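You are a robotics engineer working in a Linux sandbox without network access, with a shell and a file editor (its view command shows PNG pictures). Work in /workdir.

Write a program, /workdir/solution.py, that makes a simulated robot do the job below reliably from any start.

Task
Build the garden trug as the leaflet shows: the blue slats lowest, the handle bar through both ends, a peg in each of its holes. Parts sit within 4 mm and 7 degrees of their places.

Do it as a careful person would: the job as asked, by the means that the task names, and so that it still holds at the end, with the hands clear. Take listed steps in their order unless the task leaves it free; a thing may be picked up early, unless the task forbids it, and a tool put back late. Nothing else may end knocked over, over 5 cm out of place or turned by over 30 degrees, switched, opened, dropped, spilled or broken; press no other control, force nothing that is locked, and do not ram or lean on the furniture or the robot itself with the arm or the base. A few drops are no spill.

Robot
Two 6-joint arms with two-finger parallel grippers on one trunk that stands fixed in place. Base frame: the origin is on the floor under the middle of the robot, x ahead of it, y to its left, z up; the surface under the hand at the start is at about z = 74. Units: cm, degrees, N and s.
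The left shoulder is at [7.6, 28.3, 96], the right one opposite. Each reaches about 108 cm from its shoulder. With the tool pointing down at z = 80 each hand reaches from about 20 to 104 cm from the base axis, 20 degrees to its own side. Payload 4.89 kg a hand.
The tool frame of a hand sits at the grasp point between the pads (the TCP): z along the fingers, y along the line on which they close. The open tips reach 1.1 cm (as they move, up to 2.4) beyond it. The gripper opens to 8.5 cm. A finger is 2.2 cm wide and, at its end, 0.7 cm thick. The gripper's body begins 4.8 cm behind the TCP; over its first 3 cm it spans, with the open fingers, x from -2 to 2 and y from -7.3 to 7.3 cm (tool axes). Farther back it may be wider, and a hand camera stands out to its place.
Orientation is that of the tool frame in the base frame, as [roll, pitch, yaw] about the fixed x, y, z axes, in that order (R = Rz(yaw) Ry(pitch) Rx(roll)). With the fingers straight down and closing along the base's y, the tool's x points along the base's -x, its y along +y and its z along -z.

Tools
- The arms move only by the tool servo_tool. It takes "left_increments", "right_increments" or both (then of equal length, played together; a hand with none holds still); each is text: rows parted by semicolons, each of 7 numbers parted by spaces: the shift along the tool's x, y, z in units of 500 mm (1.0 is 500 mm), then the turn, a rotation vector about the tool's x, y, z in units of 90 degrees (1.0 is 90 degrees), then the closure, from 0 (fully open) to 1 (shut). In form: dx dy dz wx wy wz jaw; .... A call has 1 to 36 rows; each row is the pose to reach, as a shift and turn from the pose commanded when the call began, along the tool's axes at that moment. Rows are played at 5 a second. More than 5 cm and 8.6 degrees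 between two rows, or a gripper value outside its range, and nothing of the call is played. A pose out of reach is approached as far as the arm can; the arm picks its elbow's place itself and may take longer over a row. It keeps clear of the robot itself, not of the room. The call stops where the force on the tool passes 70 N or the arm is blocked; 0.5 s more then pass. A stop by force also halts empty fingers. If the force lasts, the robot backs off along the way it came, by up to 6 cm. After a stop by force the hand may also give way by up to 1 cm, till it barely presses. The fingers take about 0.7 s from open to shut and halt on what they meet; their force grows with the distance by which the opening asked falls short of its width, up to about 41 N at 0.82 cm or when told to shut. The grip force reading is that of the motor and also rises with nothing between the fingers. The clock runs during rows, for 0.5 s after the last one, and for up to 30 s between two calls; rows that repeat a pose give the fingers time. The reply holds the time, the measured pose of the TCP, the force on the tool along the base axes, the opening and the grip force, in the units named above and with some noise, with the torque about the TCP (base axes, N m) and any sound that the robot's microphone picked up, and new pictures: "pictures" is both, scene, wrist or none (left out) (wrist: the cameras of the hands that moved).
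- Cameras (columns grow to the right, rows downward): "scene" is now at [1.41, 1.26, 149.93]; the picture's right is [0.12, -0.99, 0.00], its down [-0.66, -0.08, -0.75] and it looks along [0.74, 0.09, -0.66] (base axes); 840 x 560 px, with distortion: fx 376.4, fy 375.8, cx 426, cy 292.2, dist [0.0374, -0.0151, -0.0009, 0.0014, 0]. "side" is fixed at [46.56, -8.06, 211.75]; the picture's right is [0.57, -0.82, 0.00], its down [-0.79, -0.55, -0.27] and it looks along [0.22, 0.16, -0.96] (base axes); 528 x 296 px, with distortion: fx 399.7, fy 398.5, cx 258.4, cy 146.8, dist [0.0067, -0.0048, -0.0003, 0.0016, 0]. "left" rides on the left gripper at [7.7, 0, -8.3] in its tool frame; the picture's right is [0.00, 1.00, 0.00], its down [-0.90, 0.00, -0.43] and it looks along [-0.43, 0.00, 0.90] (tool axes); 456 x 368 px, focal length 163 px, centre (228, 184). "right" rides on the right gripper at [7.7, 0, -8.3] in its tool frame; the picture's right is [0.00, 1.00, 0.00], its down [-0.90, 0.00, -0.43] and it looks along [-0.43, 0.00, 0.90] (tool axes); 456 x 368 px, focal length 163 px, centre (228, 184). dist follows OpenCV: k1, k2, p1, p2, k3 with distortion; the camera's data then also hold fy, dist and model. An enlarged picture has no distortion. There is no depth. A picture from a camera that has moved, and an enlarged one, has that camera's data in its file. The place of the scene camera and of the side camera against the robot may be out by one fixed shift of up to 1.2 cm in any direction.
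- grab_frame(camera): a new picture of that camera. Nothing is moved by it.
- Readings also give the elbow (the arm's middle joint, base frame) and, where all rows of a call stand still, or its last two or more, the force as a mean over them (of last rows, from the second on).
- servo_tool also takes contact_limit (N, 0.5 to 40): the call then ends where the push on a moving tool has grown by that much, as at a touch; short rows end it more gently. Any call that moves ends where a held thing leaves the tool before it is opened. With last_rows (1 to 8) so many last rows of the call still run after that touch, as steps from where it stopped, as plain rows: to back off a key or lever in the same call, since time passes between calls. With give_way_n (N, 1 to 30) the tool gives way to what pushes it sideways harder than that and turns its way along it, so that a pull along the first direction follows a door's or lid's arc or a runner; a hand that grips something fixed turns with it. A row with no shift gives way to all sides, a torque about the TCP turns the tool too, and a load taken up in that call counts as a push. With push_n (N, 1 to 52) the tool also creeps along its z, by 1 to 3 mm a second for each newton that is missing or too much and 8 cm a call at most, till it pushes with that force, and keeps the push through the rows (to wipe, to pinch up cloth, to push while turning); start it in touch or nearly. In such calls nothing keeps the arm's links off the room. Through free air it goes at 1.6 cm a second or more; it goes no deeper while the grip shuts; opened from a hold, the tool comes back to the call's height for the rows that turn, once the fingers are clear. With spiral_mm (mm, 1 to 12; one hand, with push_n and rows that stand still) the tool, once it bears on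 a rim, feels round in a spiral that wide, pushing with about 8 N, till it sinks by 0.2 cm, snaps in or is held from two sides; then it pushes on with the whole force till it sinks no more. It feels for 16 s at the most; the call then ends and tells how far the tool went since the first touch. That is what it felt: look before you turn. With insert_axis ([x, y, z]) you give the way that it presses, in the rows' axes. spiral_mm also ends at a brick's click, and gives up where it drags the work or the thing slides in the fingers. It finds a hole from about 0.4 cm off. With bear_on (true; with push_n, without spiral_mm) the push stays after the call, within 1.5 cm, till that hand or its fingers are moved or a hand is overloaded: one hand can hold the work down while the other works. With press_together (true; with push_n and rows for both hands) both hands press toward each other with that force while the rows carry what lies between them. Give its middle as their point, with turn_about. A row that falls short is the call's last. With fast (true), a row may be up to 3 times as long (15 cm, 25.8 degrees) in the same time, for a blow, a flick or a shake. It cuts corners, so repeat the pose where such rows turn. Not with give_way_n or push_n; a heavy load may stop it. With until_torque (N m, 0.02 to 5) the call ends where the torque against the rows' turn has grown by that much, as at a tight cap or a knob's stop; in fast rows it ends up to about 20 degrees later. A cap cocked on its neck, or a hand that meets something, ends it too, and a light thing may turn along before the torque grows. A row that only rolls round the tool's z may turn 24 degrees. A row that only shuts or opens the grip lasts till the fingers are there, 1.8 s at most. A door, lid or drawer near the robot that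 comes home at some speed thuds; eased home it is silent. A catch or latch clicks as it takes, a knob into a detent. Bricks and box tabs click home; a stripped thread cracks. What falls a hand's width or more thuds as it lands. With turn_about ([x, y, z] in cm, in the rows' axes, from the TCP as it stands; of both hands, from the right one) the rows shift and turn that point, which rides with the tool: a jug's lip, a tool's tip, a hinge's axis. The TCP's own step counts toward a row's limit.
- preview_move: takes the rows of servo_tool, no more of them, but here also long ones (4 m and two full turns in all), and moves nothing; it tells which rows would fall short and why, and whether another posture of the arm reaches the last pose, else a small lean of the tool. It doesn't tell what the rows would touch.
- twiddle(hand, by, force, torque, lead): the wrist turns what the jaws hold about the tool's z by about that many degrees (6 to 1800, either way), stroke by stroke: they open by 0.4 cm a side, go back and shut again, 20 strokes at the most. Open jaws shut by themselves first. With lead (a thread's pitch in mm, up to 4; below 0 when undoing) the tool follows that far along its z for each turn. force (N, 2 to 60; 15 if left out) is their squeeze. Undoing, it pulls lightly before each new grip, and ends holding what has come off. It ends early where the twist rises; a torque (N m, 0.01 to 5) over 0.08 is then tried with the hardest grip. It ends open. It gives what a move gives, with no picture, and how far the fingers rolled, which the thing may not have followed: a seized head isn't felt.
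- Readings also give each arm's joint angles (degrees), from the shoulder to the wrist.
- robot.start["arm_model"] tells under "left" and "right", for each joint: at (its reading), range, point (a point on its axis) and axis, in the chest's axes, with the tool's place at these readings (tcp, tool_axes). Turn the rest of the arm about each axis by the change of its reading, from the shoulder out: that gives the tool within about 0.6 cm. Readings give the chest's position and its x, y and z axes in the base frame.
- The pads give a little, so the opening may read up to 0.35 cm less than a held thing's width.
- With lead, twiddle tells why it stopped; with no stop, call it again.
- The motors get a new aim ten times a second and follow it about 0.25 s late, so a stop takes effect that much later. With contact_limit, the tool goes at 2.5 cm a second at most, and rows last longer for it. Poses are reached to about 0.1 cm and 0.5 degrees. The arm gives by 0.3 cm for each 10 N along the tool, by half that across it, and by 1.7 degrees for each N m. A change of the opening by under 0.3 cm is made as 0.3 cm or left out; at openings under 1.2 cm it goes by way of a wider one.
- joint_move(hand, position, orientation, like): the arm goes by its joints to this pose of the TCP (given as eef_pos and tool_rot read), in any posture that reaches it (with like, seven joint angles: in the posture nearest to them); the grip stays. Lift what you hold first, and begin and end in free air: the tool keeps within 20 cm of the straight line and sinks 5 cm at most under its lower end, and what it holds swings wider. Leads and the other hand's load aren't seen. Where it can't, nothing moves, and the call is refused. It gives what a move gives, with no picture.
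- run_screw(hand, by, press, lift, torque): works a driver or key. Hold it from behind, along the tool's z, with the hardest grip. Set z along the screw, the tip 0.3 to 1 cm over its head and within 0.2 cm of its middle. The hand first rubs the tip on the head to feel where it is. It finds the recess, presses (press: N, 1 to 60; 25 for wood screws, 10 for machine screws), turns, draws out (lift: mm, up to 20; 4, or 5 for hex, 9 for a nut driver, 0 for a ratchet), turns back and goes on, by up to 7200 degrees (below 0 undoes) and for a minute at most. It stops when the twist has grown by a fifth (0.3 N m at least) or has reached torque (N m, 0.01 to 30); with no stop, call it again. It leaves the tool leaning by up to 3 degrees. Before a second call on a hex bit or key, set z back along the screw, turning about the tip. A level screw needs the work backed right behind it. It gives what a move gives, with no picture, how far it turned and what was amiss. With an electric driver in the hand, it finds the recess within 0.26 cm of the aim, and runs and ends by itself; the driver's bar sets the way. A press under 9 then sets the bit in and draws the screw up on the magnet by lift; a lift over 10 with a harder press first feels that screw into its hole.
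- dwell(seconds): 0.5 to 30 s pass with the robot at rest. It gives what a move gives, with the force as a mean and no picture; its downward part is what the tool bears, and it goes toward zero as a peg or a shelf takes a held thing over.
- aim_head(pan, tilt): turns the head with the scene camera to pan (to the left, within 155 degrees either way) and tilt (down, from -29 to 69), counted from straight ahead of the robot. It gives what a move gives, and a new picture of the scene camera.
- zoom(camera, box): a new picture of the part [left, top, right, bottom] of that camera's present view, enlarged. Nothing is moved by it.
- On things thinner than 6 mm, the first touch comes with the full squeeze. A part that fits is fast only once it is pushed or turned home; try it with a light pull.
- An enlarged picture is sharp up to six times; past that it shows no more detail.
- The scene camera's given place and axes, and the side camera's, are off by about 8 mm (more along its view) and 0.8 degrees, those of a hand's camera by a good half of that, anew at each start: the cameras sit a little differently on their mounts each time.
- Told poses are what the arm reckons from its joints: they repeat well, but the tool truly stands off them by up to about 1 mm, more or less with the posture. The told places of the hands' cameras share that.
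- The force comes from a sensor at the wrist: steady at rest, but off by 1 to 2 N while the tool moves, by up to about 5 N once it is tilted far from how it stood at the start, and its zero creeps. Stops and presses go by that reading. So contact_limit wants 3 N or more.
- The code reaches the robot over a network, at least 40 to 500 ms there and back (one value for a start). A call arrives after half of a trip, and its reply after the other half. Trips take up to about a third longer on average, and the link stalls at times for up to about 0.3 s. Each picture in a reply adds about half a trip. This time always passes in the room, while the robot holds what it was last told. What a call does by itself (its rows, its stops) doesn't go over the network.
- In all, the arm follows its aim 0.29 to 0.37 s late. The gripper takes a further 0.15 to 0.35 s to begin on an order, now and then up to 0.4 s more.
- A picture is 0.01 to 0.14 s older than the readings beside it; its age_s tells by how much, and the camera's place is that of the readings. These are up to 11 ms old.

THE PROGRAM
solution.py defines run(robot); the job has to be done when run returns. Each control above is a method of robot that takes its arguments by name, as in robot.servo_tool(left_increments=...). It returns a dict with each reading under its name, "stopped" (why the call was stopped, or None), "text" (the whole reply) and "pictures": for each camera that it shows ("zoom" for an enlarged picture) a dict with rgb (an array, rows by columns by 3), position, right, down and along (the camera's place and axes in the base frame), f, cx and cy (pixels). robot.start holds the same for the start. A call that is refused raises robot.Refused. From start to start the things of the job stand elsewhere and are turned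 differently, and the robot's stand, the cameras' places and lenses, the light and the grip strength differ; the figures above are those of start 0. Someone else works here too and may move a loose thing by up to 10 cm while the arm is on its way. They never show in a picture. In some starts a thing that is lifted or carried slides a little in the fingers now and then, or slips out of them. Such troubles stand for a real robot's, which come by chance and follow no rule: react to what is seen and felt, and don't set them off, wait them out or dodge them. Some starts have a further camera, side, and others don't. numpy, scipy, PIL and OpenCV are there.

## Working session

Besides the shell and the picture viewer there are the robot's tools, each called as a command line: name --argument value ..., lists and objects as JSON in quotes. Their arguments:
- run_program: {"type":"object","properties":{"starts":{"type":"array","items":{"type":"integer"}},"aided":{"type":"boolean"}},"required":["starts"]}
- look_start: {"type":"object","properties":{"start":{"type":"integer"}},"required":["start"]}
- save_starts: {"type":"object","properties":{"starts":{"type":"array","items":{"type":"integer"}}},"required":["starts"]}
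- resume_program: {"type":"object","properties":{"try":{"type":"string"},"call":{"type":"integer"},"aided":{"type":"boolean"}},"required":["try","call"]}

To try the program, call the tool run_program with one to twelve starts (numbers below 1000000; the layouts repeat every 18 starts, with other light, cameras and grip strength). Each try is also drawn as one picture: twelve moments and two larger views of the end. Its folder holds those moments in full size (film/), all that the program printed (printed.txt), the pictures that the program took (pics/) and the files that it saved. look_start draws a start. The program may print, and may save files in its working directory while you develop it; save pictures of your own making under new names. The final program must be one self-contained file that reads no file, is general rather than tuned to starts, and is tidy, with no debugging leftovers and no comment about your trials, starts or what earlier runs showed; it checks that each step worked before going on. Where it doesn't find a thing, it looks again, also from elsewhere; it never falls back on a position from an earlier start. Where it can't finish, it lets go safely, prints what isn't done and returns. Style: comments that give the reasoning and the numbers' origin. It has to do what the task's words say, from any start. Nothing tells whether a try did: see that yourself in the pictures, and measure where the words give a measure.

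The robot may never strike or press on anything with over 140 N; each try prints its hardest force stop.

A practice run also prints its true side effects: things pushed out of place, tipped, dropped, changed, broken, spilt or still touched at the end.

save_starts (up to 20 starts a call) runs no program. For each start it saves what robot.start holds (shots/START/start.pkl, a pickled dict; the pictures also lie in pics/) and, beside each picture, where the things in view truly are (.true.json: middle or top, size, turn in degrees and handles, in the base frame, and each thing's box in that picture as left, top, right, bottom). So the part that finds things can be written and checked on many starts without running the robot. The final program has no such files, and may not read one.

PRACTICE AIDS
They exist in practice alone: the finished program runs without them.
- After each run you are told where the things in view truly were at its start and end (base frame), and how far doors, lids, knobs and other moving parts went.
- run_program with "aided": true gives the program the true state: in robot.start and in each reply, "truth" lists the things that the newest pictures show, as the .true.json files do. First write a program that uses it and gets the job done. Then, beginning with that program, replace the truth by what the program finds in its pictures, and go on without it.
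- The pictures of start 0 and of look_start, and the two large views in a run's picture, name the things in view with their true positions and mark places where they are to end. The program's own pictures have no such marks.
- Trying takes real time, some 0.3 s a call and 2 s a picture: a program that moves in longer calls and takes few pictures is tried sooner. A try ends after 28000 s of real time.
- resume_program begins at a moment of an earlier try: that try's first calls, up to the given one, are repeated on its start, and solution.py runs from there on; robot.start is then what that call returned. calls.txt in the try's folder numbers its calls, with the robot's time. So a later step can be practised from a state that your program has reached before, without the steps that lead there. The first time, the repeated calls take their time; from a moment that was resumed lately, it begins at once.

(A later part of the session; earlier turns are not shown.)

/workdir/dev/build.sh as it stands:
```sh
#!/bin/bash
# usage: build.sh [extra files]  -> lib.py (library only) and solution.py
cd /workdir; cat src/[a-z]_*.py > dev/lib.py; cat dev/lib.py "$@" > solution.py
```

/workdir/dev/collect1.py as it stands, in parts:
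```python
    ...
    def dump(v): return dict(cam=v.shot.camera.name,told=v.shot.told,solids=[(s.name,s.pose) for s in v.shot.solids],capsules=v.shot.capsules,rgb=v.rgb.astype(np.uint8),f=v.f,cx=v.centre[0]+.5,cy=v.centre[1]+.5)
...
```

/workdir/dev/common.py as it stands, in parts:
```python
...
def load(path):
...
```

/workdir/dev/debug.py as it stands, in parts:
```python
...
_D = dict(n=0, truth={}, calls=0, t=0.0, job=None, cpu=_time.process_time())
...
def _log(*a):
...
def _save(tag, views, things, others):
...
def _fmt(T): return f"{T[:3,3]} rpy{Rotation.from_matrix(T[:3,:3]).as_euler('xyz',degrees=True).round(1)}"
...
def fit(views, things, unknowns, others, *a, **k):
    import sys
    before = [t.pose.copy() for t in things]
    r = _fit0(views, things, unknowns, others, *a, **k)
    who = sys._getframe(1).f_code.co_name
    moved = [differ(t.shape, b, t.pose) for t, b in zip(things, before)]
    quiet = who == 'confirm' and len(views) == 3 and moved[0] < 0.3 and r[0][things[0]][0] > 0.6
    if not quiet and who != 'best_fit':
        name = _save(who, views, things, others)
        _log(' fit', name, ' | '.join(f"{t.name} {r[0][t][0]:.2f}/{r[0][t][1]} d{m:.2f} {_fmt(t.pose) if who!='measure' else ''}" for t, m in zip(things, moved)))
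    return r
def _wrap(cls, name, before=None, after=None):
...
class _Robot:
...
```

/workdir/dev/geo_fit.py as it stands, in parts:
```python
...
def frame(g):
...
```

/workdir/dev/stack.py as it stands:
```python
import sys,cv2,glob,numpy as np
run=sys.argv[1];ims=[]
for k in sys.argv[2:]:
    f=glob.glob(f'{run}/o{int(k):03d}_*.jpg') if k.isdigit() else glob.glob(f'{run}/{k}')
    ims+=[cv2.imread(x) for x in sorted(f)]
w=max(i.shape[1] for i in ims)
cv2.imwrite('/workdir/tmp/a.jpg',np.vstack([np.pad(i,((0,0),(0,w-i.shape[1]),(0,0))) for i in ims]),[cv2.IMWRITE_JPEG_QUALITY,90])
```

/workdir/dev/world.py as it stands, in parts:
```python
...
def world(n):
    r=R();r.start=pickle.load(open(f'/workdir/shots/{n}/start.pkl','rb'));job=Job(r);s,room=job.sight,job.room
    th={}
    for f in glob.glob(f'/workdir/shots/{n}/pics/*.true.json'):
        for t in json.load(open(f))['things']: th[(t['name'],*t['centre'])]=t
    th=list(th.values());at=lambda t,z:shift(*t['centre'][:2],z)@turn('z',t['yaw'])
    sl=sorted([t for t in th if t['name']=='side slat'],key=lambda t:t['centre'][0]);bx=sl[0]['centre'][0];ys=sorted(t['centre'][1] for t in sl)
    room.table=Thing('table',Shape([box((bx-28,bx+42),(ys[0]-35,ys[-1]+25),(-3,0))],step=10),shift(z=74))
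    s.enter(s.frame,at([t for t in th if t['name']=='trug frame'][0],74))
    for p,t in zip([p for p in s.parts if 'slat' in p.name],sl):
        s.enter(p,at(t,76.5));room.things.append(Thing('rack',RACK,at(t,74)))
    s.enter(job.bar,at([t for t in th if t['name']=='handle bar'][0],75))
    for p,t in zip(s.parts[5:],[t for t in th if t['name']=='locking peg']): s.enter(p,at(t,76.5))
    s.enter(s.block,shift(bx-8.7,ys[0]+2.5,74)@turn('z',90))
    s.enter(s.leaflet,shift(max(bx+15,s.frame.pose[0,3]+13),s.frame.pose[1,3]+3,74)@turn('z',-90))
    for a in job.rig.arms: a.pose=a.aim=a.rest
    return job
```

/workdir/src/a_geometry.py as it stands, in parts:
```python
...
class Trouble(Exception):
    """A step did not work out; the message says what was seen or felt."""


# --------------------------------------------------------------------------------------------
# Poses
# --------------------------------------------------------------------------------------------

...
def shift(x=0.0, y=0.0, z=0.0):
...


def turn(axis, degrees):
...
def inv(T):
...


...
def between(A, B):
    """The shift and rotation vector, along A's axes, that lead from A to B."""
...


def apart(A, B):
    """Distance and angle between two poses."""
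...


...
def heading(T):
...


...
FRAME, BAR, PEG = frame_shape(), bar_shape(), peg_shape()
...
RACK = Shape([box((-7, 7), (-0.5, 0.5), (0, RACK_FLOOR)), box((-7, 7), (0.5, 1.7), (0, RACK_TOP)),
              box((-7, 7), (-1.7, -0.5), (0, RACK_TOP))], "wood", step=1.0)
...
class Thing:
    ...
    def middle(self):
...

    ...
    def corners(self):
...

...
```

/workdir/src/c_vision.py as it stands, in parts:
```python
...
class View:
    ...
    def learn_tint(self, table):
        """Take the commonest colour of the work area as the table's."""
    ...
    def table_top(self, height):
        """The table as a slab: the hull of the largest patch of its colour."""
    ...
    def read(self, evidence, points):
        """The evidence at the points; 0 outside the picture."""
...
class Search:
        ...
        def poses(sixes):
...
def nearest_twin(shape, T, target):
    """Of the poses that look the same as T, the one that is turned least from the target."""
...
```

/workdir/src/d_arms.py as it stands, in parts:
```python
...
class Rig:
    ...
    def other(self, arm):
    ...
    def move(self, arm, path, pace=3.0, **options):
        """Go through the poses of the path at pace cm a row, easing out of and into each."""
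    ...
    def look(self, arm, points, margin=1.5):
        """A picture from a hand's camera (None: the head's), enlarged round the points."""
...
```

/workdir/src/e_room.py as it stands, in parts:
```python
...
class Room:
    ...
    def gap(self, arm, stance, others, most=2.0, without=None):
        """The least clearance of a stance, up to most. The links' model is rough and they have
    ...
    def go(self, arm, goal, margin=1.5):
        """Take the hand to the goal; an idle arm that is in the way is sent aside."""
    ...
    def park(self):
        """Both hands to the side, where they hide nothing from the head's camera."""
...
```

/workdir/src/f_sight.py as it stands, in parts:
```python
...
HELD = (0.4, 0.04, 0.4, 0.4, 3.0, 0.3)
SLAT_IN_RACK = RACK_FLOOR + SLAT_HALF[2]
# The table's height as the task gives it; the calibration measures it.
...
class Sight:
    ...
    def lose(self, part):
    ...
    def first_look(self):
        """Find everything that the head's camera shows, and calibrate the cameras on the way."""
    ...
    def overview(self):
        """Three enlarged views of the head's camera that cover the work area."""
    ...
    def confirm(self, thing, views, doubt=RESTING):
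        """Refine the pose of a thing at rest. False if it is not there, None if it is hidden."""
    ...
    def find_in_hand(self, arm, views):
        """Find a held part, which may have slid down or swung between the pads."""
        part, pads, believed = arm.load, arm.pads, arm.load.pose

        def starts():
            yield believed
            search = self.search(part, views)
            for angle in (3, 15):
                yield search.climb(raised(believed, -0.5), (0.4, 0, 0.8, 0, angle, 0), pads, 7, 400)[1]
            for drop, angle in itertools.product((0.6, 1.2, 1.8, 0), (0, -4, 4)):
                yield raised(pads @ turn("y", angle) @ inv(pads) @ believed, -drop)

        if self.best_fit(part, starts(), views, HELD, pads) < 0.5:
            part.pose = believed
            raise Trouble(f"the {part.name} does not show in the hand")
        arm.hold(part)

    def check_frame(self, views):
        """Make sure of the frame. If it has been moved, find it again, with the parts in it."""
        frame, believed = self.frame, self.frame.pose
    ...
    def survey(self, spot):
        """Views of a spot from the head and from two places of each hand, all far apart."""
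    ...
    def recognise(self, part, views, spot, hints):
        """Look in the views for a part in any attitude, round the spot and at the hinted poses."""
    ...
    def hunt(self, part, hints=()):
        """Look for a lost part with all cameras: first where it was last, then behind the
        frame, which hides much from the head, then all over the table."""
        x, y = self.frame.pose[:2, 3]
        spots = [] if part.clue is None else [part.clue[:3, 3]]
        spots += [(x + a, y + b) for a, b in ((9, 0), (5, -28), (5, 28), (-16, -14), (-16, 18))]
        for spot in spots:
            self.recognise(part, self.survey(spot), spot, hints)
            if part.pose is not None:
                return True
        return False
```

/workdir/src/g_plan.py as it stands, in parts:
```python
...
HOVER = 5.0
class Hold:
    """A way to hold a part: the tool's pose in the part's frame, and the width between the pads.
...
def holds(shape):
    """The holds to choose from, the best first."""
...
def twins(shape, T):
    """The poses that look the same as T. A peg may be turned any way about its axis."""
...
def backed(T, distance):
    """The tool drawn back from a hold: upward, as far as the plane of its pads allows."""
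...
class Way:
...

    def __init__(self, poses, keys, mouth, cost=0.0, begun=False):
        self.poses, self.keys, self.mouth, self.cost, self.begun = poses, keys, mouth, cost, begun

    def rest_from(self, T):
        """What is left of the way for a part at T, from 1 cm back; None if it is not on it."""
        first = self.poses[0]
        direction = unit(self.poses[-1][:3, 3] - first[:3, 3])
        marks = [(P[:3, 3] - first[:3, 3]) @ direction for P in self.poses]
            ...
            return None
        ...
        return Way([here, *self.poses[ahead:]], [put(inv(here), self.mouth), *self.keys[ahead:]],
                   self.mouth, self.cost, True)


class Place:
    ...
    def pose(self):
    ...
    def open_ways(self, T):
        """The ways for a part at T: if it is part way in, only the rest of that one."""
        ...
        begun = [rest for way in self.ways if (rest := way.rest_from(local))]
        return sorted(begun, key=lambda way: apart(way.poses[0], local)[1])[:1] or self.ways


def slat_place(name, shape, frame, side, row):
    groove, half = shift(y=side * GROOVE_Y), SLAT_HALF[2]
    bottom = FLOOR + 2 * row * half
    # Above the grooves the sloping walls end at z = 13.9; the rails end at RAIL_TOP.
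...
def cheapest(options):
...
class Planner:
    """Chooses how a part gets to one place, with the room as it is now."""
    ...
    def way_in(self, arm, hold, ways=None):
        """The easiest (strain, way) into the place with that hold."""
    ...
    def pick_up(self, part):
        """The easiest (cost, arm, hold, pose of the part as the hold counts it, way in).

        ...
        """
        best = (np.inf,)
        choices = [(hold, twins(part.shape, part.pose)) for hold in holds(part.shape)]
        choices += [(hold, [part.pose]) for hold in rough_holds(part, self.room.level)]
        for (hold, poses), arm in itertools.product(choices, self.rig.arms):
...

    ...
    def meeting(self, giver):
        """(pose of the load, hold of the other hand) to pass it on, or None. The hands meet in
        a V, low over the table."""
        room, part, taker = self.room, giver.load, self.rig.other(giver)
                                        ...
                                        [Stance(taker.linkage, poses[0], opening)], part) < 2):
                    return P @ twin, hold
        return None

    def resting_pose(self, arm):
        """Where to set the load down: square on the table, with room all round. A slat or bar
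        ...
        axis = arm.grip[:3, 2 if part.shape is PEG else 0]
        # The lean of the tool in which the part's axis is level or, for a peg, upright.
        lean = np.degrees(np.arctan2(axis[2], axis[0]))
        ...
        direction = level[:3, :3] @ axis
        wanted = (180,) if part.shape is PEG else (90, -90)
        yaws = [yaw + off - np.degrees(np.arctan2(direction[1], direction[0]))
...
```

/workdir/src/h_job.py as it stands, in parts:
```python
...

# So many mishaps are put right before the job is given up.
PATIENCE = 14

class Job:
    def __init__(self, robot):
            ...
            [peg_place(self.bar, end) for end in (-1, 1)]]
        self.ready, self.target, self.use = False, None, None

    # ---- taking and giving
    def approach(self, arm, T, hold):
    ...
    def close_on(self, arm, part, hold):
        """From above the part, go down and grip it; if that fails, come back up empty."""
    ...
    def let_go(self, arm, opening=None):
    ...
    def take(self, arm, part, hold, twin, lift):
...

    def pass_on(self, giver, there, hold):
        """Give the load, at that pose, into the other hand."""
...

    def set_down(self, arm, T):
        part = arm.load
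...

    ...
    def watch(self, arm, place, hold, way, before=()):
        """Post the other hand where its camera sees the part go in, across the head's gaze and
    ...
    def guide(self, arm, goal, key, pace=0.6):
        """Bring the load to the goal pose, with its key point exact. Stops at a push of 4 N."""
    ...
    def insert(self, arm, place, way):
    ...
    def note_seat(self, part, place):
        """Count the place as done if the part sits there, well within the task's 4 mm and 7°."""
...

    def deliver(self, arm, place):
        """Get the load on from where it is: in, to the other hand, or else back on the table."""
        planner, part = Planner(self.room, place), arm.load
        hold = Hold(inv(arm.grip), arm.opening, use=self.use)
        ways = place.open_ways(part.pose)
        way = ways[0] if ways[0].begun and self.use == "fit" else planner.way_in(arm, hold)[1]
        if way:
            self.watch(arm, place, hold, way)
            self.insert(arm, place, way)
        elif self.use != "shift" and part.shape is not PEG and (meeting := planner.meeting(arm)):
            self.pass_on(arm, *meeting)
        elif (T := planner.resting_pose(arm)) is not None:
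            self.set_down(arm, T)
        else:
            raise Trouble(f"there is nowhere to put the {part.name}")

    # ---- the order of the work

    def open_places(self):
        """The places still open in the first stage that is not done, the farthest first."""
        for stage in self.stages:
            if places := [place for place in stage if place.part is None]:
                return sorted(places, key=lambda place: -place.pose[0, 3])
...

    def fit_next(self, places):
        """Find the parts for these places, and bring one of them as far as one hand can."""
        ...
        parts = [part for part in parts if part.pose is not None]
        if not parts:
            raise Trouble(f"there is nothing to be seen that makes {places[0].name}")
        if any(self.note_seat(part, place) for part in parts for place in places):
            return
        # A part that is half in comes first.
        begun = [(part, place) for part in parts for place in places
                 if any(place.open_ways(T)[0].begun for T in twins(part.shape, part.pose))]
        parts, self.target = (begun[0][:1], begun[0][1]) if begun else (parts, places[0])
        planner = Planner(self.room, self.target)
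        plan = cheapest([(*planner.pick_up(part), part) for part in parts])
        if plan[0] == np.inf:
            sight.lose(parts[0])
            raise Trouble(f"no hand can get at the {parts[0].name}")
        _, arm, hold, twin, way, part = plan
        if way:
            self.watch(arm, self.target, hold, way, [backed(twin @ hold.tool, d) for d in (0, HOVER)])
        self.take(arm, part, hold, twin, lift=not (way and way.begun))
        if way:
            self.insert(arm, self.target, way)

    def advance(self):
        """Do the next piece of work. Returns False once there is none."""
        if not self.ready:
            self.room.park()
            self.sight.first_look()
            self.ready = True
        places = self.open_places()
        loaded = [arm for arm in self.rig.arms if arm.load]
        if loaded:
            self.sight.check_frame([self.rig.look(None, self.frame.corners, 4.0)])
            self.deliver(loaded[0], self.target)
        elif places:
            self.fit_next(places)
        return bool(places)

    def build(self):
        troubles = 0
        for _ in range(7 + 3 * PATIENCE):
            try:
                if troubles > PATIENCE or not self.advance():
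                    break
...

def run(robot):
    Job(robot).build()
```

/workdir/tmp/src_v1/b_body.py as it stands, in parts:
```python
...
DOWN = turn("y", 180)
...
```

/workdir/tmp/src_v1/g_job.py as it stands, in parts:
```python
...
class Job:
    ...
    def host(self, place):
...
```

```bash
cd /workdir && cat > dev/ed.py <<'E'
def sub(path, old, new):
    path='/workdir/src/'+[f for f in __import__('os').listdir('/workdir/src') if f.startswith(path)][0] if len(path)==1 else path
    s=open(path).read(); assert s.count(old)==1,(path,old,s.count(old)); open(path,'w').write(s.replace(old,new))
def cut(path, start, end, new):
    path='/workdir/src/'+[f for f in __import__('os').listdir('/workdir/src') if f.startswith(path)][0] if len(path)==1 else path
    s=open(path).read(); assert s.count(start)==1,(path,start,s.count(start)); i=s.index(start); j=s.index(end,i) if end else len(s)
    open(path,'w').write(s[:i]+new+s[j:])
E
cd dev && python3 - <<'E'
from ed import *
sub('g','''        """(pose of the load, hold of the other hand) to pass it on, or None. The hands meet in
        a V, low over the table."""''','''        """How to pass the load on: (giver's pose, turn by which the hold counts the part, hold
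        of the other hand), or None. The hands meet in a V, low over the table."""''')
sub('g',"return P @ twin, hold","return P @ own, twin, hold")
cut('g',"        # The lean of the tool in which","        wanted =",'''        # The tool leans so that the part's axis is level, unless it holds a peg upright.
        upright = part.shape is PEG and abs(axis[0]) < 0.6
        lean = np.degrees(np.arctan2(axis[2], axis[0])) + 90 * upright
        level = DOWN @ turn("y", (lean + 90) % 180 - 90)
        direction = level[:3, 0] if upright else level[:3, :3] @ axis
''')
sub('g','''    def __init__(self, poses, keys, mouth, cost=0.0, begun=False):
        self.poses, self.keys, self.mouth, self.cost, self.begun = poses, keys, mouth, cost, begun
''','''    def __init__(self, poses, keys, mouth, cost=0.0, begun=None):
        self.poses, self.keys, self.mouth, self.cost = poses, keys, mouth, cost
        # The whole way, if this is only the rest of it.
        self.begun = begun
''')
sub('g',"self.mouth, self.cost, True)","self.mouth, self.cost, self)")
sub('g','''        return sorted(begun, key=lambda way: apart(way.poses[0], local)[1])[:1] or self.ways
''','''        return sorted(begun, key=lambda way: apart(way.poses[0], local)[1])[:1] or self.ways

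    def begun_by(self, part):
        """Those of the part's look-alike poses in which it is on a way in already."""
        return [T for T in twins(part.shape, part.pose) if self.open_ways(T)[0].begun]
''')
sub('g','''        best = (np.inf,)
        choices = [(hold, twins(part.shape, part.pose)) for hold in holds(part.shape)]
''','''        best, poses = (np.inf,), self.place.begun_by(part) or twins(part.shape, part.pose)
        choices = [(hold, poses) for hold in holds(part.shape)]
''')
sub('a','''    """A step did not work out; the message says what was seen or felt."""
''','''    """A step did not work out; the message says what was seen or felt."""

    def __init__(self, message, weight=1):
        super().__init__(message)
        self.weight = weight
''')
sub('f','''            self.recognise(part, self.survey(spot), spot, hints)
            if part.pose is not None:
                return True
        return False
''','''            self.recognise(part, self.survey(spot), spot, hints)
            if part.pose is not None:
                break
        part.clue = None
''')
sub('f','''        spots = [] if part.clue is None else [part.clue[:3, 3]]
        spots += [(x + a, y + b) for a, b in ((9, 0), (5, -28), (5, 28), (-16, -14), (-16, 18))]
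''','''        spots = [(x + a, y + b) for a, b in ((9, 0), (5, -28), (5, 28), (-16, -14), (-16, 18))]
        if part.clue is not None:
            spots, hints = [part.clue[:2, 3], *spots], [part.clue, *hints]
''')
cut('h',"    def pass_on(","    def set_down",'''    def pass_on(self, giver, T, twin, hold):
        """Take the load to the meeting and give it into the other hand."""
        rig, part, taker = self.rig, giver.load, self.rig.other(giver)
        part.pose = part.pose @ twin
        giver.hold(part)
        self.room.go(giver, T)
        self.approach(taker, part.pose @ hold.tool, hold)
        self.sight.find_in_hand(giver, [rig.look(eye, part.corners) for eye in (taker, giver, None)])
        self.close_on(taker, part, hold)
        self.let_go(giver)

''')
sub('h','''                arm.hold(part)
                self.use = hold.use
                return
''','''                arm.hold(part)
                self.use, self.tries = hold.use, 0
                return
''')
sub('h',"        self.ready, self.target, self.use = False, None, None\n",'''        self.ready = self.inspected = False
        # The place being filled, what the present hold is good for, and how often it was tried.
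        self.target, self.use, self.tries = None, None, 0
''')
cut('h',"    def deliver(","    # ---- the order",'''    def deliver(self, arm, place):
        """Get the load on from where it is: in, to the other hand, or else back on the table.
        A hold that has failed three times is given up for a fresh one."""
        planner, part = Planner(self.room, place), arm.load
        self.tries += 1
        hold = Hold(inv(arm.grip), arm.opening, use="shift" if self.tries > 3 else self.use)
        way = place.open_ways(part.pose)[0]
        if way.begun and hold.use != "fit":
            self.guide(arm, place.host.pose @ way.begun.poses[0], way.keys[0])
        if not way.begun or hold.use != "fit":
            way = planner.way_in(arm, hold)[1]
        if way:
            self.watch(arm, place, hold, way)
            self.insert(arm, place, way)
        elif hold.use != "shift" and part.shape is not PEG and (meeting := planner.meeting(arm)):
            self.pass_on(arm, *meeting)
        elif (T := planner.resting_pose(arm)) is not None:
            self.set_down(arm, T)
        else:
            raise Trouble(f"there is nowhere to put the {part.name}", weight=4)

''')
cut('h',"        if not parts:\n","def run(",'''        if not parts:
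            raise Trouble(f"there is nothing to be seen that makes {places[0].name}", weight=6)
        if any(self.note_seat(part, place) for part in parts for place in places):
            return
        # A part that is half in comes first.
        begun = [([part], place) for part in parts for place in places if place.begun_by(part)]
        parts, self.target = begun[0] if begun else (parts, places[0])
        planner = Planner(self.room, self.target)
        plan = cheapest([(*planner.pick_up(part), part) for part in parts])
        if plan[0] == np.inf:
            sight.lose(parts[0])
            raise Trouble(f"no hand can get at the {parts[0].name}", weight=4)
        _, arm, hold, twin, way, part = plan
        if way:
            self.watch(arm, self.target, hold, way, [backed(twin @ hold.tool, d) for d in (0, HOVER)])
        self.take(arm, part, hold, twin, lift=not begun)
        if way:
            self.insert(arm, self.target, way)

    def inspect(self):
        """A last look at the finished trug: a part that does not show is looked for again."""
        self.room.park()
        views = self.sight.overview()
        self.sight.check_frame(views)
        for place in itertools.chain(*self.stages):
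            if self.sight.confirm(place.part, views, SEATED) is False:
                self.sight.lose(place.part)
                place.part = None
        self.inspected = True

    def advance(self):
        """Do the next piece of work."""
        loaded = [arm for arm in self.rig.arms if arm.load]
        try:
            if not self.ready:
                self.room.park()
                self.sight.first_look()
                self.ready = True
            elif loaded:
                self.sight.check_frame([self.rig.look(None, self.frame.corners, 4.0)])
                self.deliver(loaded[0], self.target)
            elif places := self.open_places():
                self.fit_next(places)
            else:
                self.inspect()
        except Dropped as drop:
            self.sight.lose(drop.thing)
            self.rig.move(drop.arm, [backed(drop.arm.aim, 3)], 1.0)
            raise

    def withdraw(self):
        """Put down what is still held, and take the hands away."""
        for arm in self.rig.arms:
            if arm.load:
                self.use = "shift"
                self.deliver(arm, self.target)
        self.room.park()

    def build(self):
        patience, places = PATIENCE, list(itertools.chain(*self.stages))
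        while patience > 0 and not (self.inspected and all(place.part for place in places)):
            try:
                self.advance()
                # Passing a part back and forth must come to an end, too.
                patience -= 0.2
            except Trouble as trouble:
                print(f"Trouble: {trouble}.")
                patience -= trouble.weight
        try:
            self.withdraw()
        except Trouble as trouble:
            print(f"Trouble: {trouble}.")
        for place in places:
            if place.part is None:
                print(f"Not done: {place.name}.")


''')
sub('h','''# So many mishaps are put right before the job is given up.
PATIENCE = 14''','''# About so many mishaps are put right before the job is given up; grave ones weigh more.
PATIENCE = 18''')
sub('f','''SLAT_IN_RACK = RACK''','''# How far a part that sits in the frame may be off.
SEATED = (0.1, 0.1, 0.1, 1.0, 1.0, 1.0)
SLAT_IN_RACK = RACK''')
sub('debug.py','''    quiet = who == 'confirm' and len(views) == 3 and moved[0] < 0.3 and r[0][things[0]][0] > 0.6
    if not quiet and who != 'best_fit':
        name = _save(who, views, things, others)
        _log(' fit', name, ' | '.join(f"{t.name} {r[0][t][0]:.2f}/{r[0][t][1]} d{m:.2f} {_fmt(t.pose) if who!='measure' else ''}" for t, m in zip(things, moved)))
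''','''    quiet = who == 'confirm' and all(v.shot.camera.name == 'scene' for v in views) and moved[0] < 0.3 and r[things[0]] > 0.8
    if not quiet and who != 'best_fit':
        name = _save(who, views, things, others)
        _log(' fit', name, ' | '.join(f"{t.name} {r[t]:.2f} d{m:.2f} {_fmt(t.pose) if who!='measure' else ''}" for t, m in zip(things, moved)))
''')
E
cat > hooks.py <<'E'
def _cal(s, r, dt):
    _log('calibrated', [(c.name, between(np.eye(4), c.error)) for c in (s.rig.head, *[a.camera for a in s.rig.arms])], 'level', round(s.room.level, 3))
_wrap(Sight, 'calibrate', after=_cal)
def _plan(s, r, dt, part):
    _log('plan', part.name, part.middle, '->', s.place.pose[:3, 3], f'{r[0]:.2f}', *((r[1].name, r[2].use, _fmt(r[2].tool), 'direct' if r[4] else 'INDIRECT') if len(r) > 2 else ()), f'cpu {dt:.1f}')
_wrap(Planner, 'pick_up', after=_plan)
_wrap(Planner, 'meeting', after=lambda s, r, dt, g: _log('meeting', r and (_fmt(r[0]), _fmt(r[2].tool)), f'cpu {dt:.1f}'))
_wrap(Planner, 'resting_pose', after=lambda s, r, dt, g: _log('resting', r is not None and _fmt(r), f'cpu {dt:.1f}'))
_wrap(Room, 'outlook', after=lambda s, r, dt, arm, *a, **k: _log('outlook' if r else 'NO VIEW', arm.name, _fmt(arm.pose), f'cpu {dt:.1f}'))
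def _meas(s, r, dt, arm, place):
    _log('  measured', (inv(place.pose) @ nearest_twin(place.shape, arm.load.pose, place.pose))[:3, 3], 'F', arm.force, 'w', arm.opening)
_wrap(Job, 'measure', after=_meas)
_wrap(Job, 'close_on', after=lambda s, r, dt, arm, *a: _log('took', arm.name, arm.opening, arm.force))
_wrap(Job, 'guide', after=lambda s, r, dt, arm, goal, *a, **k: _log('  guided', between(goal, arm.load.pose), arm.force))
_wrap(Job, 'note_seat', after=lambda s, r, dt, part, place: r and _log('SEATED', part.name, between(place.pose, part.pose)))
_wrap(Room, 'route', after=lambda s, r, dt, arm, goal, *a, **k: (dt > 3 or r is None or arm.load) and _log('  route', arm.name, None if r is None else [T[:3, 3].round().tolist() for T in r], f'cpu {dt:.1f}'))
def _bf(s, r, dt, thing, starts, views, *a, **k):
    import sys
    who = sys._getframe(2).f_code.co_name
    if who == 'recognise': _log('   cand', round(r, 2), _fmt(thing.pose))
    elif dt > 1.0 or r < 0.8: _log('  best_fit', who, thing.name, round(r, 2), _save(who, views, [thing], s.room.things), f'cpu {dt:.1f}')
_wrap(Sight, 'best_fit', after=_bf)
_wrap(Search, 'lack', after=lambda s, r, dt, T: r > 0.05 and _log('   lack', round(r, 3), T[:3, 3]))
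def _rec(s, r, dt, part, views, spot, hints):
    _log('RECOGNISE', part.name, np.array(spot), part.pose is not None and _fmt(part.pose), _save('recognise', views, [part] if part.pose is not None else [], s.room.things), f'cpu {dt:.1f}')
_wrap(Sight, 'recognise', after=_rec)
_wrap(Sight, 'lose', before=lambda s, part: _log('lose', part.name, _fmt(part.pose)))
def print(*a, **k): _log('>>>', *a)
_run0 = run
def run(robot):
    try: _run0(_Robot(robot))
    except Exception: print(_tb.format_exc()[-700:])
    _log('cpu', round(_time.process_time() - _D['cpu']))
    if 'tape' in _D: _pickle.dump(_D['tape'], open('tape.pkl', 'wb'))
E
cat > t_plan.py <<'E'
from world import *
def carry(job,arm,part,hold,twin):
    part.pose=twin;arm.pose=arm.aim=twin@hold.tool;arm.opening=hold.width;arm.hold(part)
def chain(job,place,parts,depth=0):
    pl=Planner(job.room,place);plan=cheapest([(*pl.pick_up(p),p) for p in parts])
    if plan[0]==np.inf: return 'NOPICK',parts[0]
    cost,arm,hold,twin,way,part=plan;txt=f'{cost:.0f}{arm.name[0]}'
    if way: return txt,part
    carry(job,arm,part,hold,twin)
    if hold.use!='shift' and part.shape is not PEG and (m:=pl.meeting(arm)):
        arm.load=None;arm.pose=arm.aim=arm.rest;return txt+'>pass',part
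    T=pl.resting_pose(arm);arm.load=None;arm.pose=arm.aim=arm.rest
    if T is None: return txt+'>NOREST',part
    part.pose=T@arm.grip
    return txt+'>rest>'+(chain(job,place,[part],depth+1)[0] if depth<2 else 'LOOP'),part
if __name__=='__main__':
  for n in map(int,sys.argv[1:]):
    job=world(n);out=[];t0=time.time()
    while places:=job.open_places():
        place=places[0]
        parts=[p for p in job.sight.parts if p.shape is place.shape and p.pose is not None and p.seat is None]
        if not parts: break
        txt,part=chain(job,place,parts);out.append(txt)
        part.pose=place.pose;job.note_seat(part,place)
    print(n,job.frame.pose[:2,3],round(heading(job.frame.pose)),out,round(time.time()-t0),flush=True)
E
./build.sh dev/debug.py dev/hooks.py; (python3 t_plan.py 0 1 13 14 > ../tmp/p1.txt 2>&1 &  python3 t_plan.py 9 10 11 16 > ../tmp/p2.txt 2>&1; wait); cat ../tmp/p1.txt ../tmp/p2.txt
```

```text
0 [80.7 17.1] -92 ['4l', '5l', '4l', '6r', '3r', '6l', '9l'] 10
1 [86.  20.8] -112 ['5l', '7l', '5l', '14r>pass', '3r', '5l', '5r'] 16
13 [83.3 21.3] -92 ['5l', '7l', '4l', '10r', '11l>pass', '7l', '5r'] 8
14 [86.4 22. ] -101 ['5l', '7l', '5l', '14r>pass', '4r', '4l', '5l'] 24
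9 [91.1 17.6] -83 ['12l', '14r>pass', '10l', '16r>pass', '20l>rest>20l>rest>20l>rest>LOOP', '7r', '5l'] 22
10 [82.   9.3] 96 ['5l', '5r', '5l', '5r', '3r', '5r', '20r>rest>4l'] 26
11 [85.4 22.2] -89 ['5l', '5l', '4l', '8l', '5r', '6r', '4l'] 22
16 [82.1 15.6] -76 ['4l', '6l', '4l', '7r', '5r', '6r', '5l'] 26
```

```bash
cd /workdir && python3 - <<'E'
import sys; sys.path.insert(0,'dev')
from common import *
for s in (1,2,9,10,13,15):
    d,cams=load(f'runs/004_start{s}/log.pkl');d['area'].learn_tint(74);t=d['area'].table_top(74);print(s,t.corners[:len(t.corners)//2,:2].round().tolist())
E
```

```text
1 [[58.0, 82.0], [129.0, 82.0], [133.0, -46.0], [131.0, -49.0], [58.0, -47.0], [56.0, -43.0], [56.0, 76.0]]
2 [[54.0, 86.0], [113.0, 85.0], [112.0, -43.0], [110.0, -44.0], [41.0, -44.0], [40.0, -40.0], [42.0, 76.0]]
9 [[64.0, 86.0], [137.0, 86.0], [136.0, -43.0], [134.0, -45.0], [63.0, -45.0], [61.0, -41.0], [61.0, 52.0]]
10 [[54.0, 78.0], [126.0, 77.0], [124.0, -51.0], [120.0, -52.0], [53.0, -52.0], [51.0, -44.0], [52.0, 39.0]]
13 [[58.0, 87.0], [131.0, 88.0], [132.0, -45.0], [58.0, -46.0], [56.0, -44.0], [55.0, 50.0], [56.0, 83.0]]
15 [[59.0, 76.0], [132.0, 75.0], [131.0, -55.0], [126.0, -56.0], [57.0, -55.0], [56.0, -54.0], [56.0, 34.0], [57.0, 73.0]]
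```

View /workdir/shots/9/pics/000_scene.png

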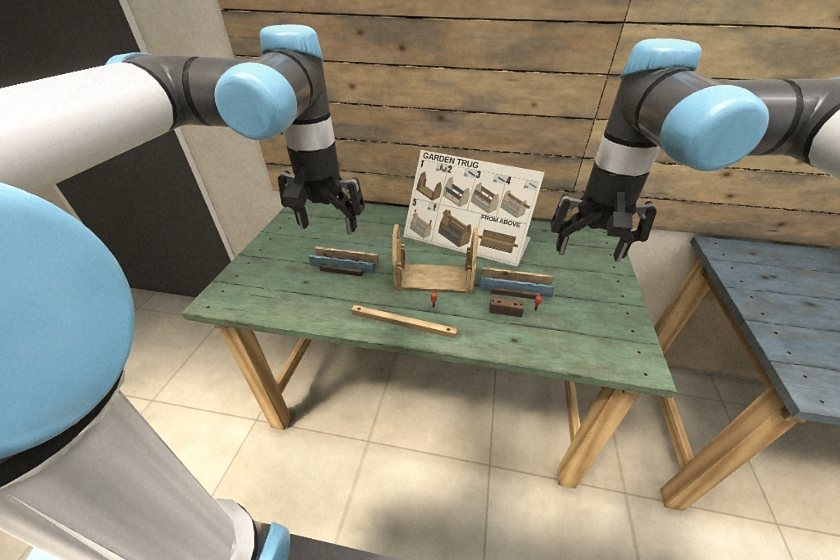

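```bash
cd /workdir/dev && sed -i 's/ys\[-1\]+25/ys[-1]+37/' world.py && cat > t_lost.py <<'E'
from t_plan import *
rng=np.random.default_rng(int(sys.argv[1]))
for n in map(int,sys.argv[2:]):
    job=world(n);out=[];t0=time.time()
    while places:=job.open_places():
        place=places[0]
        parts=[p for p in job.sight.parts if p.shape is place.shape and p.pose is not None and p.seat is None]
        if not parts: break
        part=parts[0];m=part.middle
        for _ in range(500):
            f=rng.random();xy=(m*(1-f)+place.pose[:3,3]*f)[:2]+rng.normal(size=2)*4
            if part.shape is PEG: part.pose=shift(*xy,74.8)@turn('z',rng.random()*360)@turn('y',90)
            else: part.pose=shift(*xy,75 if part.shape is BAR else 74.45)@turn('z',90+rng.normal()*20)@turn('x',90)
            if all(part.gap(t,0.1)>0.05 for t in job.room.things if t is not part): break
        where=part.middle[:2].round().tolist();txt,part=chain(job,place,[part]);out.append(txt+(str(where) if 'NO' in txt or 'LOOP' in txt else ''))
        part.pose=place.pose;job.note_seat(part,place)
    print(n,out,round(time.time()-t0),flush=True)
E
(python3 t_plan.py 9 13 > ../tmp/p1.txt 2>&1; python3 t_lost.py 1 0 1 2 3 >> ../tmp/p1.txt 2>&1 ) &  python3 t_lost.py 2 9 10 11 13 7 > ../tmp/p2.txt 2>&1; wait; cat ../tmp/p1.txt ../tmp/p2.txt
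```

```text
9 [91.1 17.6] -83 ['12l', '14r>pass', '10l', '16r>pass', '3l', '7r', '5l'] 23
13 [83.3 21.3] -92 ['5l', '7l', '4l', '10r', '3l', '7l', '5r'] 9
0 ['22l>rest>12r>pass', '16l>pass', '22l>rest>12r>pass', '12r>pass', '11l>pass', 'NOPICK[90.0, -7.0]', 'NOPICK[90.0, 6.0]'] 4
1 ['20l>rest>11r>pass', '13r>pass', '23l>rest>11r>pass', '14r>pass', '11l>pass', '25r>rest>8l', '25r>rest>6l'] 6
2 ['NOPICK[82.0, 20.0]', '12r>pass', '12l>pass', 'NOPICK[61.0, 12.0]', '12l>pass', 'NOPICK[66.0, 37.0]', '27r>rest>5l'] 3
3 ['20l>rest>11r>pass', '15l>pass', '22l>rest>11r>pass', '16r>pass', '11r>pass', '10r', '6l'] 5
9 ['21l>rest>12r>rest>12r>rest>LOOP[84.0, 48.0]', 'NOPICK[84.0, 13.0]', 'NOPICK[102.0, 40.0]', '23l>rest>12r>pass', '21l>rest>11r>pass', '8r', 'NOPICK[85.0, -5.0]'] 3
10 ['14r>pass', '12l>pass', '21l>rest>12r>pass', '12l>pass', '11r>pass', 'NOPICK[75.0, -12.0]', 'NOPICK[94.0, -12.0]'] 3
11 ['23l>rest>12r>pass', 'NOPICK[77.0, 21.0]', '23l>rest>12r>pass', 'NOPICK[94.0, -0.0]', '11l>pass', 'NOPICK[84.0, 9.0]', '6l'] 3
13 ['NOPICK[92.0, 23.0]', 'NOPICK[95.0, -4.0]', '21l>rest>12r>pass', '14r>pass', '11l>pass', 'NOPICK[95.0, 25.0]', 'NOPICK[90.0, 7.0]'] 2
7 ['12l>pass', '13l>pass', '12l>pass', '12r>pass', '12l>pass', 'NOPICK[82.0, 10.0]', 'NOPICK[69.0, -3.0]'] 3
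```

run_program --starts '[4,5,18,20]'

```text
start 4: the program ran to its end; ended at 607 s after 229 calls; force stops 0; side effects: tg slat3 is still touched; picture: runs/010_start4/film.png
truly, at the start (base frame, cm): trug frame middle [73.1, 17.5, 83.0], turned -93.0 degrees; side slat middle [74.6, 47.5, 76.5], turned -90.0 degrees; side slat middle [74.6, -7.5, 76.5], turned -90.0 degrees; side slat middle [79.4, 47.5, 76.5], turned -90.0 degrees; side slat middle [79.4, -7.5, 76.5], turned -90.0 degrees; handle bar middle [56.6, -0.9, 75.0], turned 68.0 degrees; locking peg middle [83.6, 33.2, 76.5], turned 52.0 degrees; locking peg middle [85.1, 3.0, 76.5], turned 136.0 degrees
truly, at the end (base frame, cm): trug frame middle [73.1, 17.5, 83.0], turned -93.0 degrees; side slat middle [77.7, 17.4, 77.1], turned 87.0 degrees; side slat middle [68.3, 17.8, 77.1], turned -93.0 degrees; side slat middle [77.8, 17.3, 80.9], turned 88.0 degrees; side slat middle [79.4, -7.5, 79.6], turned -90.0 degrees; handle bar middle [56.6, -0.9, 75.0], turned 68.0 degrees; locking peg middle [83.6, 33.2, 76.5], turned 52.0 degrees; locking peg middle [85.1, 3.0, 76.5], turned 136.0 degrees; leaflet middle [98.9, 20.9, 87.3], turned -88.0 degrees
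[206] >>> Trouble: the right arm has no clear way.
[209] >>> Trouble: the right arm has no clear way.
[212] >>> Trouble: the right arm has no clear way.
[215] >>> Trouble: the right arm has no clear way.
[216] >>> Trouble: the right arm has no clear way.
[217] >>> Trouble: the right arm has no clear way.
[218] >>> Trouble: the right arm has no clear way.
[219] >>> Trouble: the right arm has no clear way.
[220] >>> Trouble: the right arm has no clear way.
[221] >>> Trouble: the right arm has no clear way.
[222] >>> Trouble: the right arm has no clear way.
[223] >>> Trouble: the right arm has no clear way.
[224] >>> Trouble: the right arm has no clear way.
[225] >>> Trouble: the right arm has no clear way.
[226] >>> Trouble: the right arm has no clear way.
[227] >>> Trouble: the right arm has no clear way.
[228] >>> Trouble: the right arm has no clear way.
[229] >>> Trouble: the right arm has no clear way.
[229] >>> Trouble: the right arm has no clear way.
[229] >>> Not done: a plain slat on a blue one.
[229] >>> Not done: the bar through both ends.
[229] >>> Not done: a peg in the bar.
[229] >>> Not done: a peg in the bar.

start 5: the program ran to its end; ended at 3826 s after 1071 calls; force stops 0; side effects: none; picture: runs/010_start5/film.png
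truly, at the start (base frame, cm): trug frame middle [78.7, 16.1, 83.0], turned -87.0 degrees; side slat middle [74.6, 42.5, 76.5], turned -90.0 degrees; side slat middle [74.6, -12.5, 76.5], turned -90.0 degrees; side slat middle [79.4, 42.5, 76.5], turned -90.0 degrees; side slat middle [79.4, -12.5, 76.5], turned -90.0 degrees; handle bar middle [54.9, 21.4, 75.0], turned 88.0 degrees; locking peg middle [83.0, -4.7, 76.5], turned 93.0 degrees; locking peg middle [64.2, 8.3, 76.5], turned -134.0 degrees
truly, at the end (base frame, cm): trug frame middle [78.7, 16.1, 83.0], turned -87.0 degrees; side slat middle [83.3, 16.3, 77.1], turned 93.0 degrees; side slat middle [74.0, 15.8, 77.1], turned 93.0 degrees; side slat middle [73.9, 15.8, 80.9], turned 93.0 degrees; side slat middle [79.4, -12.5, 76.5], turned -90.0 degrees; handle bar middle [78.7, 16.0, 88.9], turned -87.0 degrees; locking peg middle [83.0, -4.7, 76.5], turned 93.0 degrees; locking peg middle [64.3, 1.3, 76.5], turned -149.0 degrees
[ 45] >>> Trouble: the blue slat slipped out of the left hand.
[491] >>> Trouble: the peg slipped out of the left hand.
[535] >>> Trouble: the peg is not where it was.
[611] >>> Trouble: no hand can get at the peg.
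[653] >>> Trouble: the peg is not where it was.
[686] >>> Trouble: the peg is not where it was.
[719] >>> Trouble: the peg is not where it was.
[794] >>> Trouble: no hand can get at the peg.
[884] >>> Trouble: the peg is not where it was.
[976] >>> Trouble: the peg is not where it was.
[1069] >>> Trouble: the peg is not where it was.
[1071] >>> Not done: a peg in the bar.
[1071] >>> Not done: a peg in the bar.

start 18: the program ran to its end; ended at 1022 s after 441 calls; force stops 0; side effects: none; picture: runs/010_start18/film.png
truly, at the start (base frame, cm): trug frame middle [80.7, 17.1, 83.0], turned -92.0 degrees; side slat middle [79.6, 47.5, 76.5], turned -90.0 degrees; side slat middle [79.6, -7.5, 76.5], turned -90.0 degrees; side slat middle [84.4, 47.5, 76.5], turned -90.0 degrees; side slat middle [84.4, -7.5, 76.5], turned -90.0 degrees; handle bar middle [70.3, 17.7, 75.0], turned -90.0 degrees; locking peg middle [87.6, -3.5, 76.5], turned -131.0 degrees; locking peg middle [90.6, 8.0, 76.5], turned 162.0 degrees
truly, at the end (base frame, cm): trug frame middle [80.7, 17.1, 83.0], turned -92.0 degrees; side slat middle [85.3, 16.9, 77.1], turned 89.0 degrees; side slat middle [75.9, 17.3, 77.1], turned 88.0 degrees; side slat middle [85.3, 17.0, 80.9], turned 88.0 degrees; side slat middle [76.0, 17.3, 80.9], turned 88.0 degrees; handle bar middle [80.6, 17.1, 88.9], turned 88.0 degrees; locking peg middle [81.0, 30.1, 89.6], turned 135.0 degrees; locking peg middle [80.2, 4.2, 89.6], turned 15.0 degrees
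[ 80] >>> Trouble: the blue slat slipped out of the left hand.
[102] >>> Trouble: the blue slat is not where it was.
[325] >>> Trouble: the peg slipped out of the left hand.
[427] >>> Trouble: no hand can get at the blue slat.

start 20: the program ran to its end; ended at 614 s after 319 calls; force stops 0; side effects: none; picture: runs/010_start20/film.png
truly, at the start (base frame, cm): trug frame middle [72.5, 21.5, 83.0], turned -92.0 degrees; side slat middle [69.6, 47.5, 76.5], turned -90.0 degrees; side slat middle [69.6, -7.5, 76.5], turned -90.0 degrees; side slat middle [74.4, 47.5, 76.5], turned -90.0 degrees; side slat middle [74.4, -7.5, 76.5], turned -90.0 degrees; handle bar middle [58.9, 19.3, 75.0], turned -102.0 degrees; locking peg middle [63.3, 41.6, 76.5], turned 113.0 degrees; locking peg middle [85.4, -4.6, 76.5], turned 110.0 degrees
truly, at the end (base frame, cm): trug frame middle [71.8, 16.6, 83.0], turned -91.0 degrees; side slat middle [76.5, 16.6, 77.1], turned 88.0 degrees; side slat middle [67.0, 16.8, 77.1], turned -92.0 degrees; side slat middle [76.5, 16.5, 80.9], turned 89.0 degrees; side slat middle [67.1, 16.8, 80.9], turned -92.0 degrees; handle bar middle [71.8, 16.6, 88.9], turned -91.0 degrees; locking peg middle [72.0, 29.6, 89.6], turned -171.0 degrees; locking peg middle [71.4, 3.7, 89.6], turned -173.0 degrees
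[ 26] >>> Trouble: the cameras do not agree on where the frame stands.
```

```bash
cd /workdir && cat > dev/lg.sh <<'E'
#!/bin/bash
# lg.sh RUN FROM TO [exclude]
awk -v a=$2 -v b=$3 '{n=substr($0,2); sub(/^ +/,"",n); n=n+0; if(n>=a&&n<=b) print}' /workdir/runs/$1/log.txt | grep -v -E "${4:-outlook|guided|_measure|cand}" | sed -e 's/  */ /g' | cut -c1-${5:-170}
E
chmod +x dev/lg.sh; dev/lg.sh 010_start4 190 209; echo; dev/lg.sh 010_start5 40 75;  grep -E "SEATED|plan" runs/010_start5/log.txt | head -22| sed -e 's/  */ /g' | cut -c1-150
```

```text
[190 477s] fit o028_confirm.jpg plain slat 0.96 d0.13 [77.78 17.32 80.87] rpy[ 0.4 -0.1 -92.4]
[190 477s] SEATED plain slat [ 0.02 0.01 -0.1 -0.39 0.04 0.27]
[195 489s] plan plain slat [79.44 -7.59 76.51] -> [68.36 17.73 80.95] 4.21 right fit [-0. 0. 1.99] rpy[180. 0. 180.] direct cpu 0.8
[201 505s] fit o029_confirm.jpg plain slat 1.00 d0.15 [79.34 -7.49 76.52] rpy[ 0. -0. 90.]
[204 513s] took right 0.89 [0.1 1.2 0.9]
[205 516s] route right None cpu 1.2
[206 520s] route right None cpu 1.4
[206 520s] route right None cpu 1.3
[206 520s] >>> Trouble: the right arm has no clear way.
[208 528s] route right None cpu 1.3
[209 534s] route right None cpu 1.4
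[209 534s] route right None cpu 1.3
[209 534s] >>> Trouble: the right arm has no clear way.

[ 40 123s] fit o015_confirm.jpg blue slat 0.99 d0.09 [74.6 42.48 76.57] rpy[-0. -0. 90.1]
[ 43 133s] took left 0.88 [ 0.4 -0.3 -0.3]
[ 44 136s] STOP servo_tool stopped in row 8 (left hand): the held thing left the tool; the commanded pose is now the measured one [('left', [0.3, -0.3, -0.5], 0.0), ('rig
[ 44 136s] lose blue slat [74.6 42.48 81.4 ] rpy[-0.1 -0. 90. ]
[ 45 138s] >>> Trouble: the blue slat slipped out of the left hand.
[ 50 150s] fit o016_confirm.jpg plain slat 0.63 d0.05 [ 79.04 -12.63 76.53] rpy[-0. -0. 93.2]
[ 50 150s] lose plain slat [ 79.01 -12.63 76.54] rpy[-0. -0. 93.3]
[ 50 150s] lack 0.284 [82.96 -4.75 76.56]
[ 50 150s] lose peg [82.96 -4.75 76.56] rpy[ 0. 0. -12.1]
[ 61 184s] RECOGNISE blue slat [74.6 42.48] [74.58 42.44 76.59] rpy[-179.8 -0. -90. ] o017_recognise.jpg cpu 3.3
[ 72 229s] RECOGNISE plain slat [ 79.01 -12.63] False o018_recognise.jpg cpu 6.3
[ 34 87s] plan blue slat [74.57 42.4 76.57] -> [83.33 16.25 77.16] 4.36 left fit [2. 0. 1.99] rpy[180. 0. 180.] direct cpu 0.6
[ 34 87s] plan blue slat [ 74.56 -12.53 76.56] -> [83.33 16.25 77.16] 4.95 left fit [2. 0. 1.99] rpy[180. 0. 180.] direct cpu 0.9
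[156 577s] plan blue slat [74.58 42.44 76.59] -> [83.32 16.26 77.16] 4.27 left fit [2. 0. 1.99] rpy[180. 0. 180.] direct cpu 0.6
[156 577s] plan blue slat [ 74.56 -12.53 76.56] -> [83.32 16.26 77.16] 4.93 left fit [2. 0. 1.99] rpy[180. 0. 180.] direct cpu 0.8
[184 644s] SEATED blue slat [-0.08 0.04 0.01 1.24 -0.02 0.42]
[212 753s] plan blue slat [ 74.56 -12.53 76.56] -> [73.95 15.73 77.15] 4.91 left fit [2. 0. 1.99] rpy[180. 0. 180.] direct cpu 1.2
[239 814s] SEATED blue slat [-0.01 -0.06 -0.02 -0.11 -0.12 0.43]
[290 1021s] SEATED plain slat [-0.03 -0.1 -0.03 4.25 -0.9 -0.11]
[316 1117s] plan plain slat [79.37 42.41 76.57] -> [73.98 15.74 80.96] 3.93 left fit [-0. 0. 1.99] rpy[180. 0. 180.] direct cpu 0.4
[344 1184s] SEATED plain slat [-0.06 0.05 0.15 -1.14 0.25 -0.42]
[372 1293s] plan bar [54.98 21.42 75. ] -> [78.69 15.99 89.08] 2.73 left fit [-14.22 -0. 1.76] rpy[180. -8. -0.] direct cpu 0.2
[403 1366s] SEATED bar [-0.04 -0.01 -0.12 0.29 0.07 -0.06]
[479 1657s] plan peg [64.23 8.32 76.55] -> [79.47 3.04 89.65] 4.03 left fit [0.5 0. 3.1] rpy[180. 0. 180.] direct cpu 9.7
[529 1832s] plan peg [66.13 1.39 76.63] -> [79.44 3.05 89.63] inf cpu 0.1
[529 1832s] plan peg [82.37 -4.18 78.14] -> [79.44 3.05 89.63] 5.41 right fit [1.68 0. 3.34] rpy[180. -30. 180.] direct cpu 1.6
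[611 2139s] plan peg [66.12 1.38 76.63] -> [79.45 3.04 89.62] inf cpu 0.1
[647 2259s] plan peg [66.12 1.39 76.65] -> [79.46 3.05 89.61] inf cpu 0.1
[647 2259s] plan peg [83.01 -4.76 76.54] -> [79.46 3.05 89.61] 4.95 right fit [-1.11 0. 3.31] rpy[180. 15. 180.] direct cpu 5.0
[680 2376s] plan peg [66.1 1.38 76.65] -> [79.43 3.03 89.6 ] inf cpu 0.1
[680 2376s] plan peg [83. -4.76 76.54] -> [79.43 3.03 89.6 ] 4.94 right fit [-1.11 0. 3.31] rpy[180. 15. 180.] direct cpu 5.2
[713 2494s] plan peg [66.11 1.38 76.65] -> [79.43 3.03 89.6 ] inf cpu 0.1
[713 2494s] plan peg [83. -4.76 76.54] -> [79.43 3.03 89.6 ] 4.94 right fit [-1.11 0. 3.31] rpy[180. 15. 180.] direct cpu 5.2
```

```bash
cd /workdir && python3 dev/stack.py runs/010_start5 16 18
```

```text
(no output)
```

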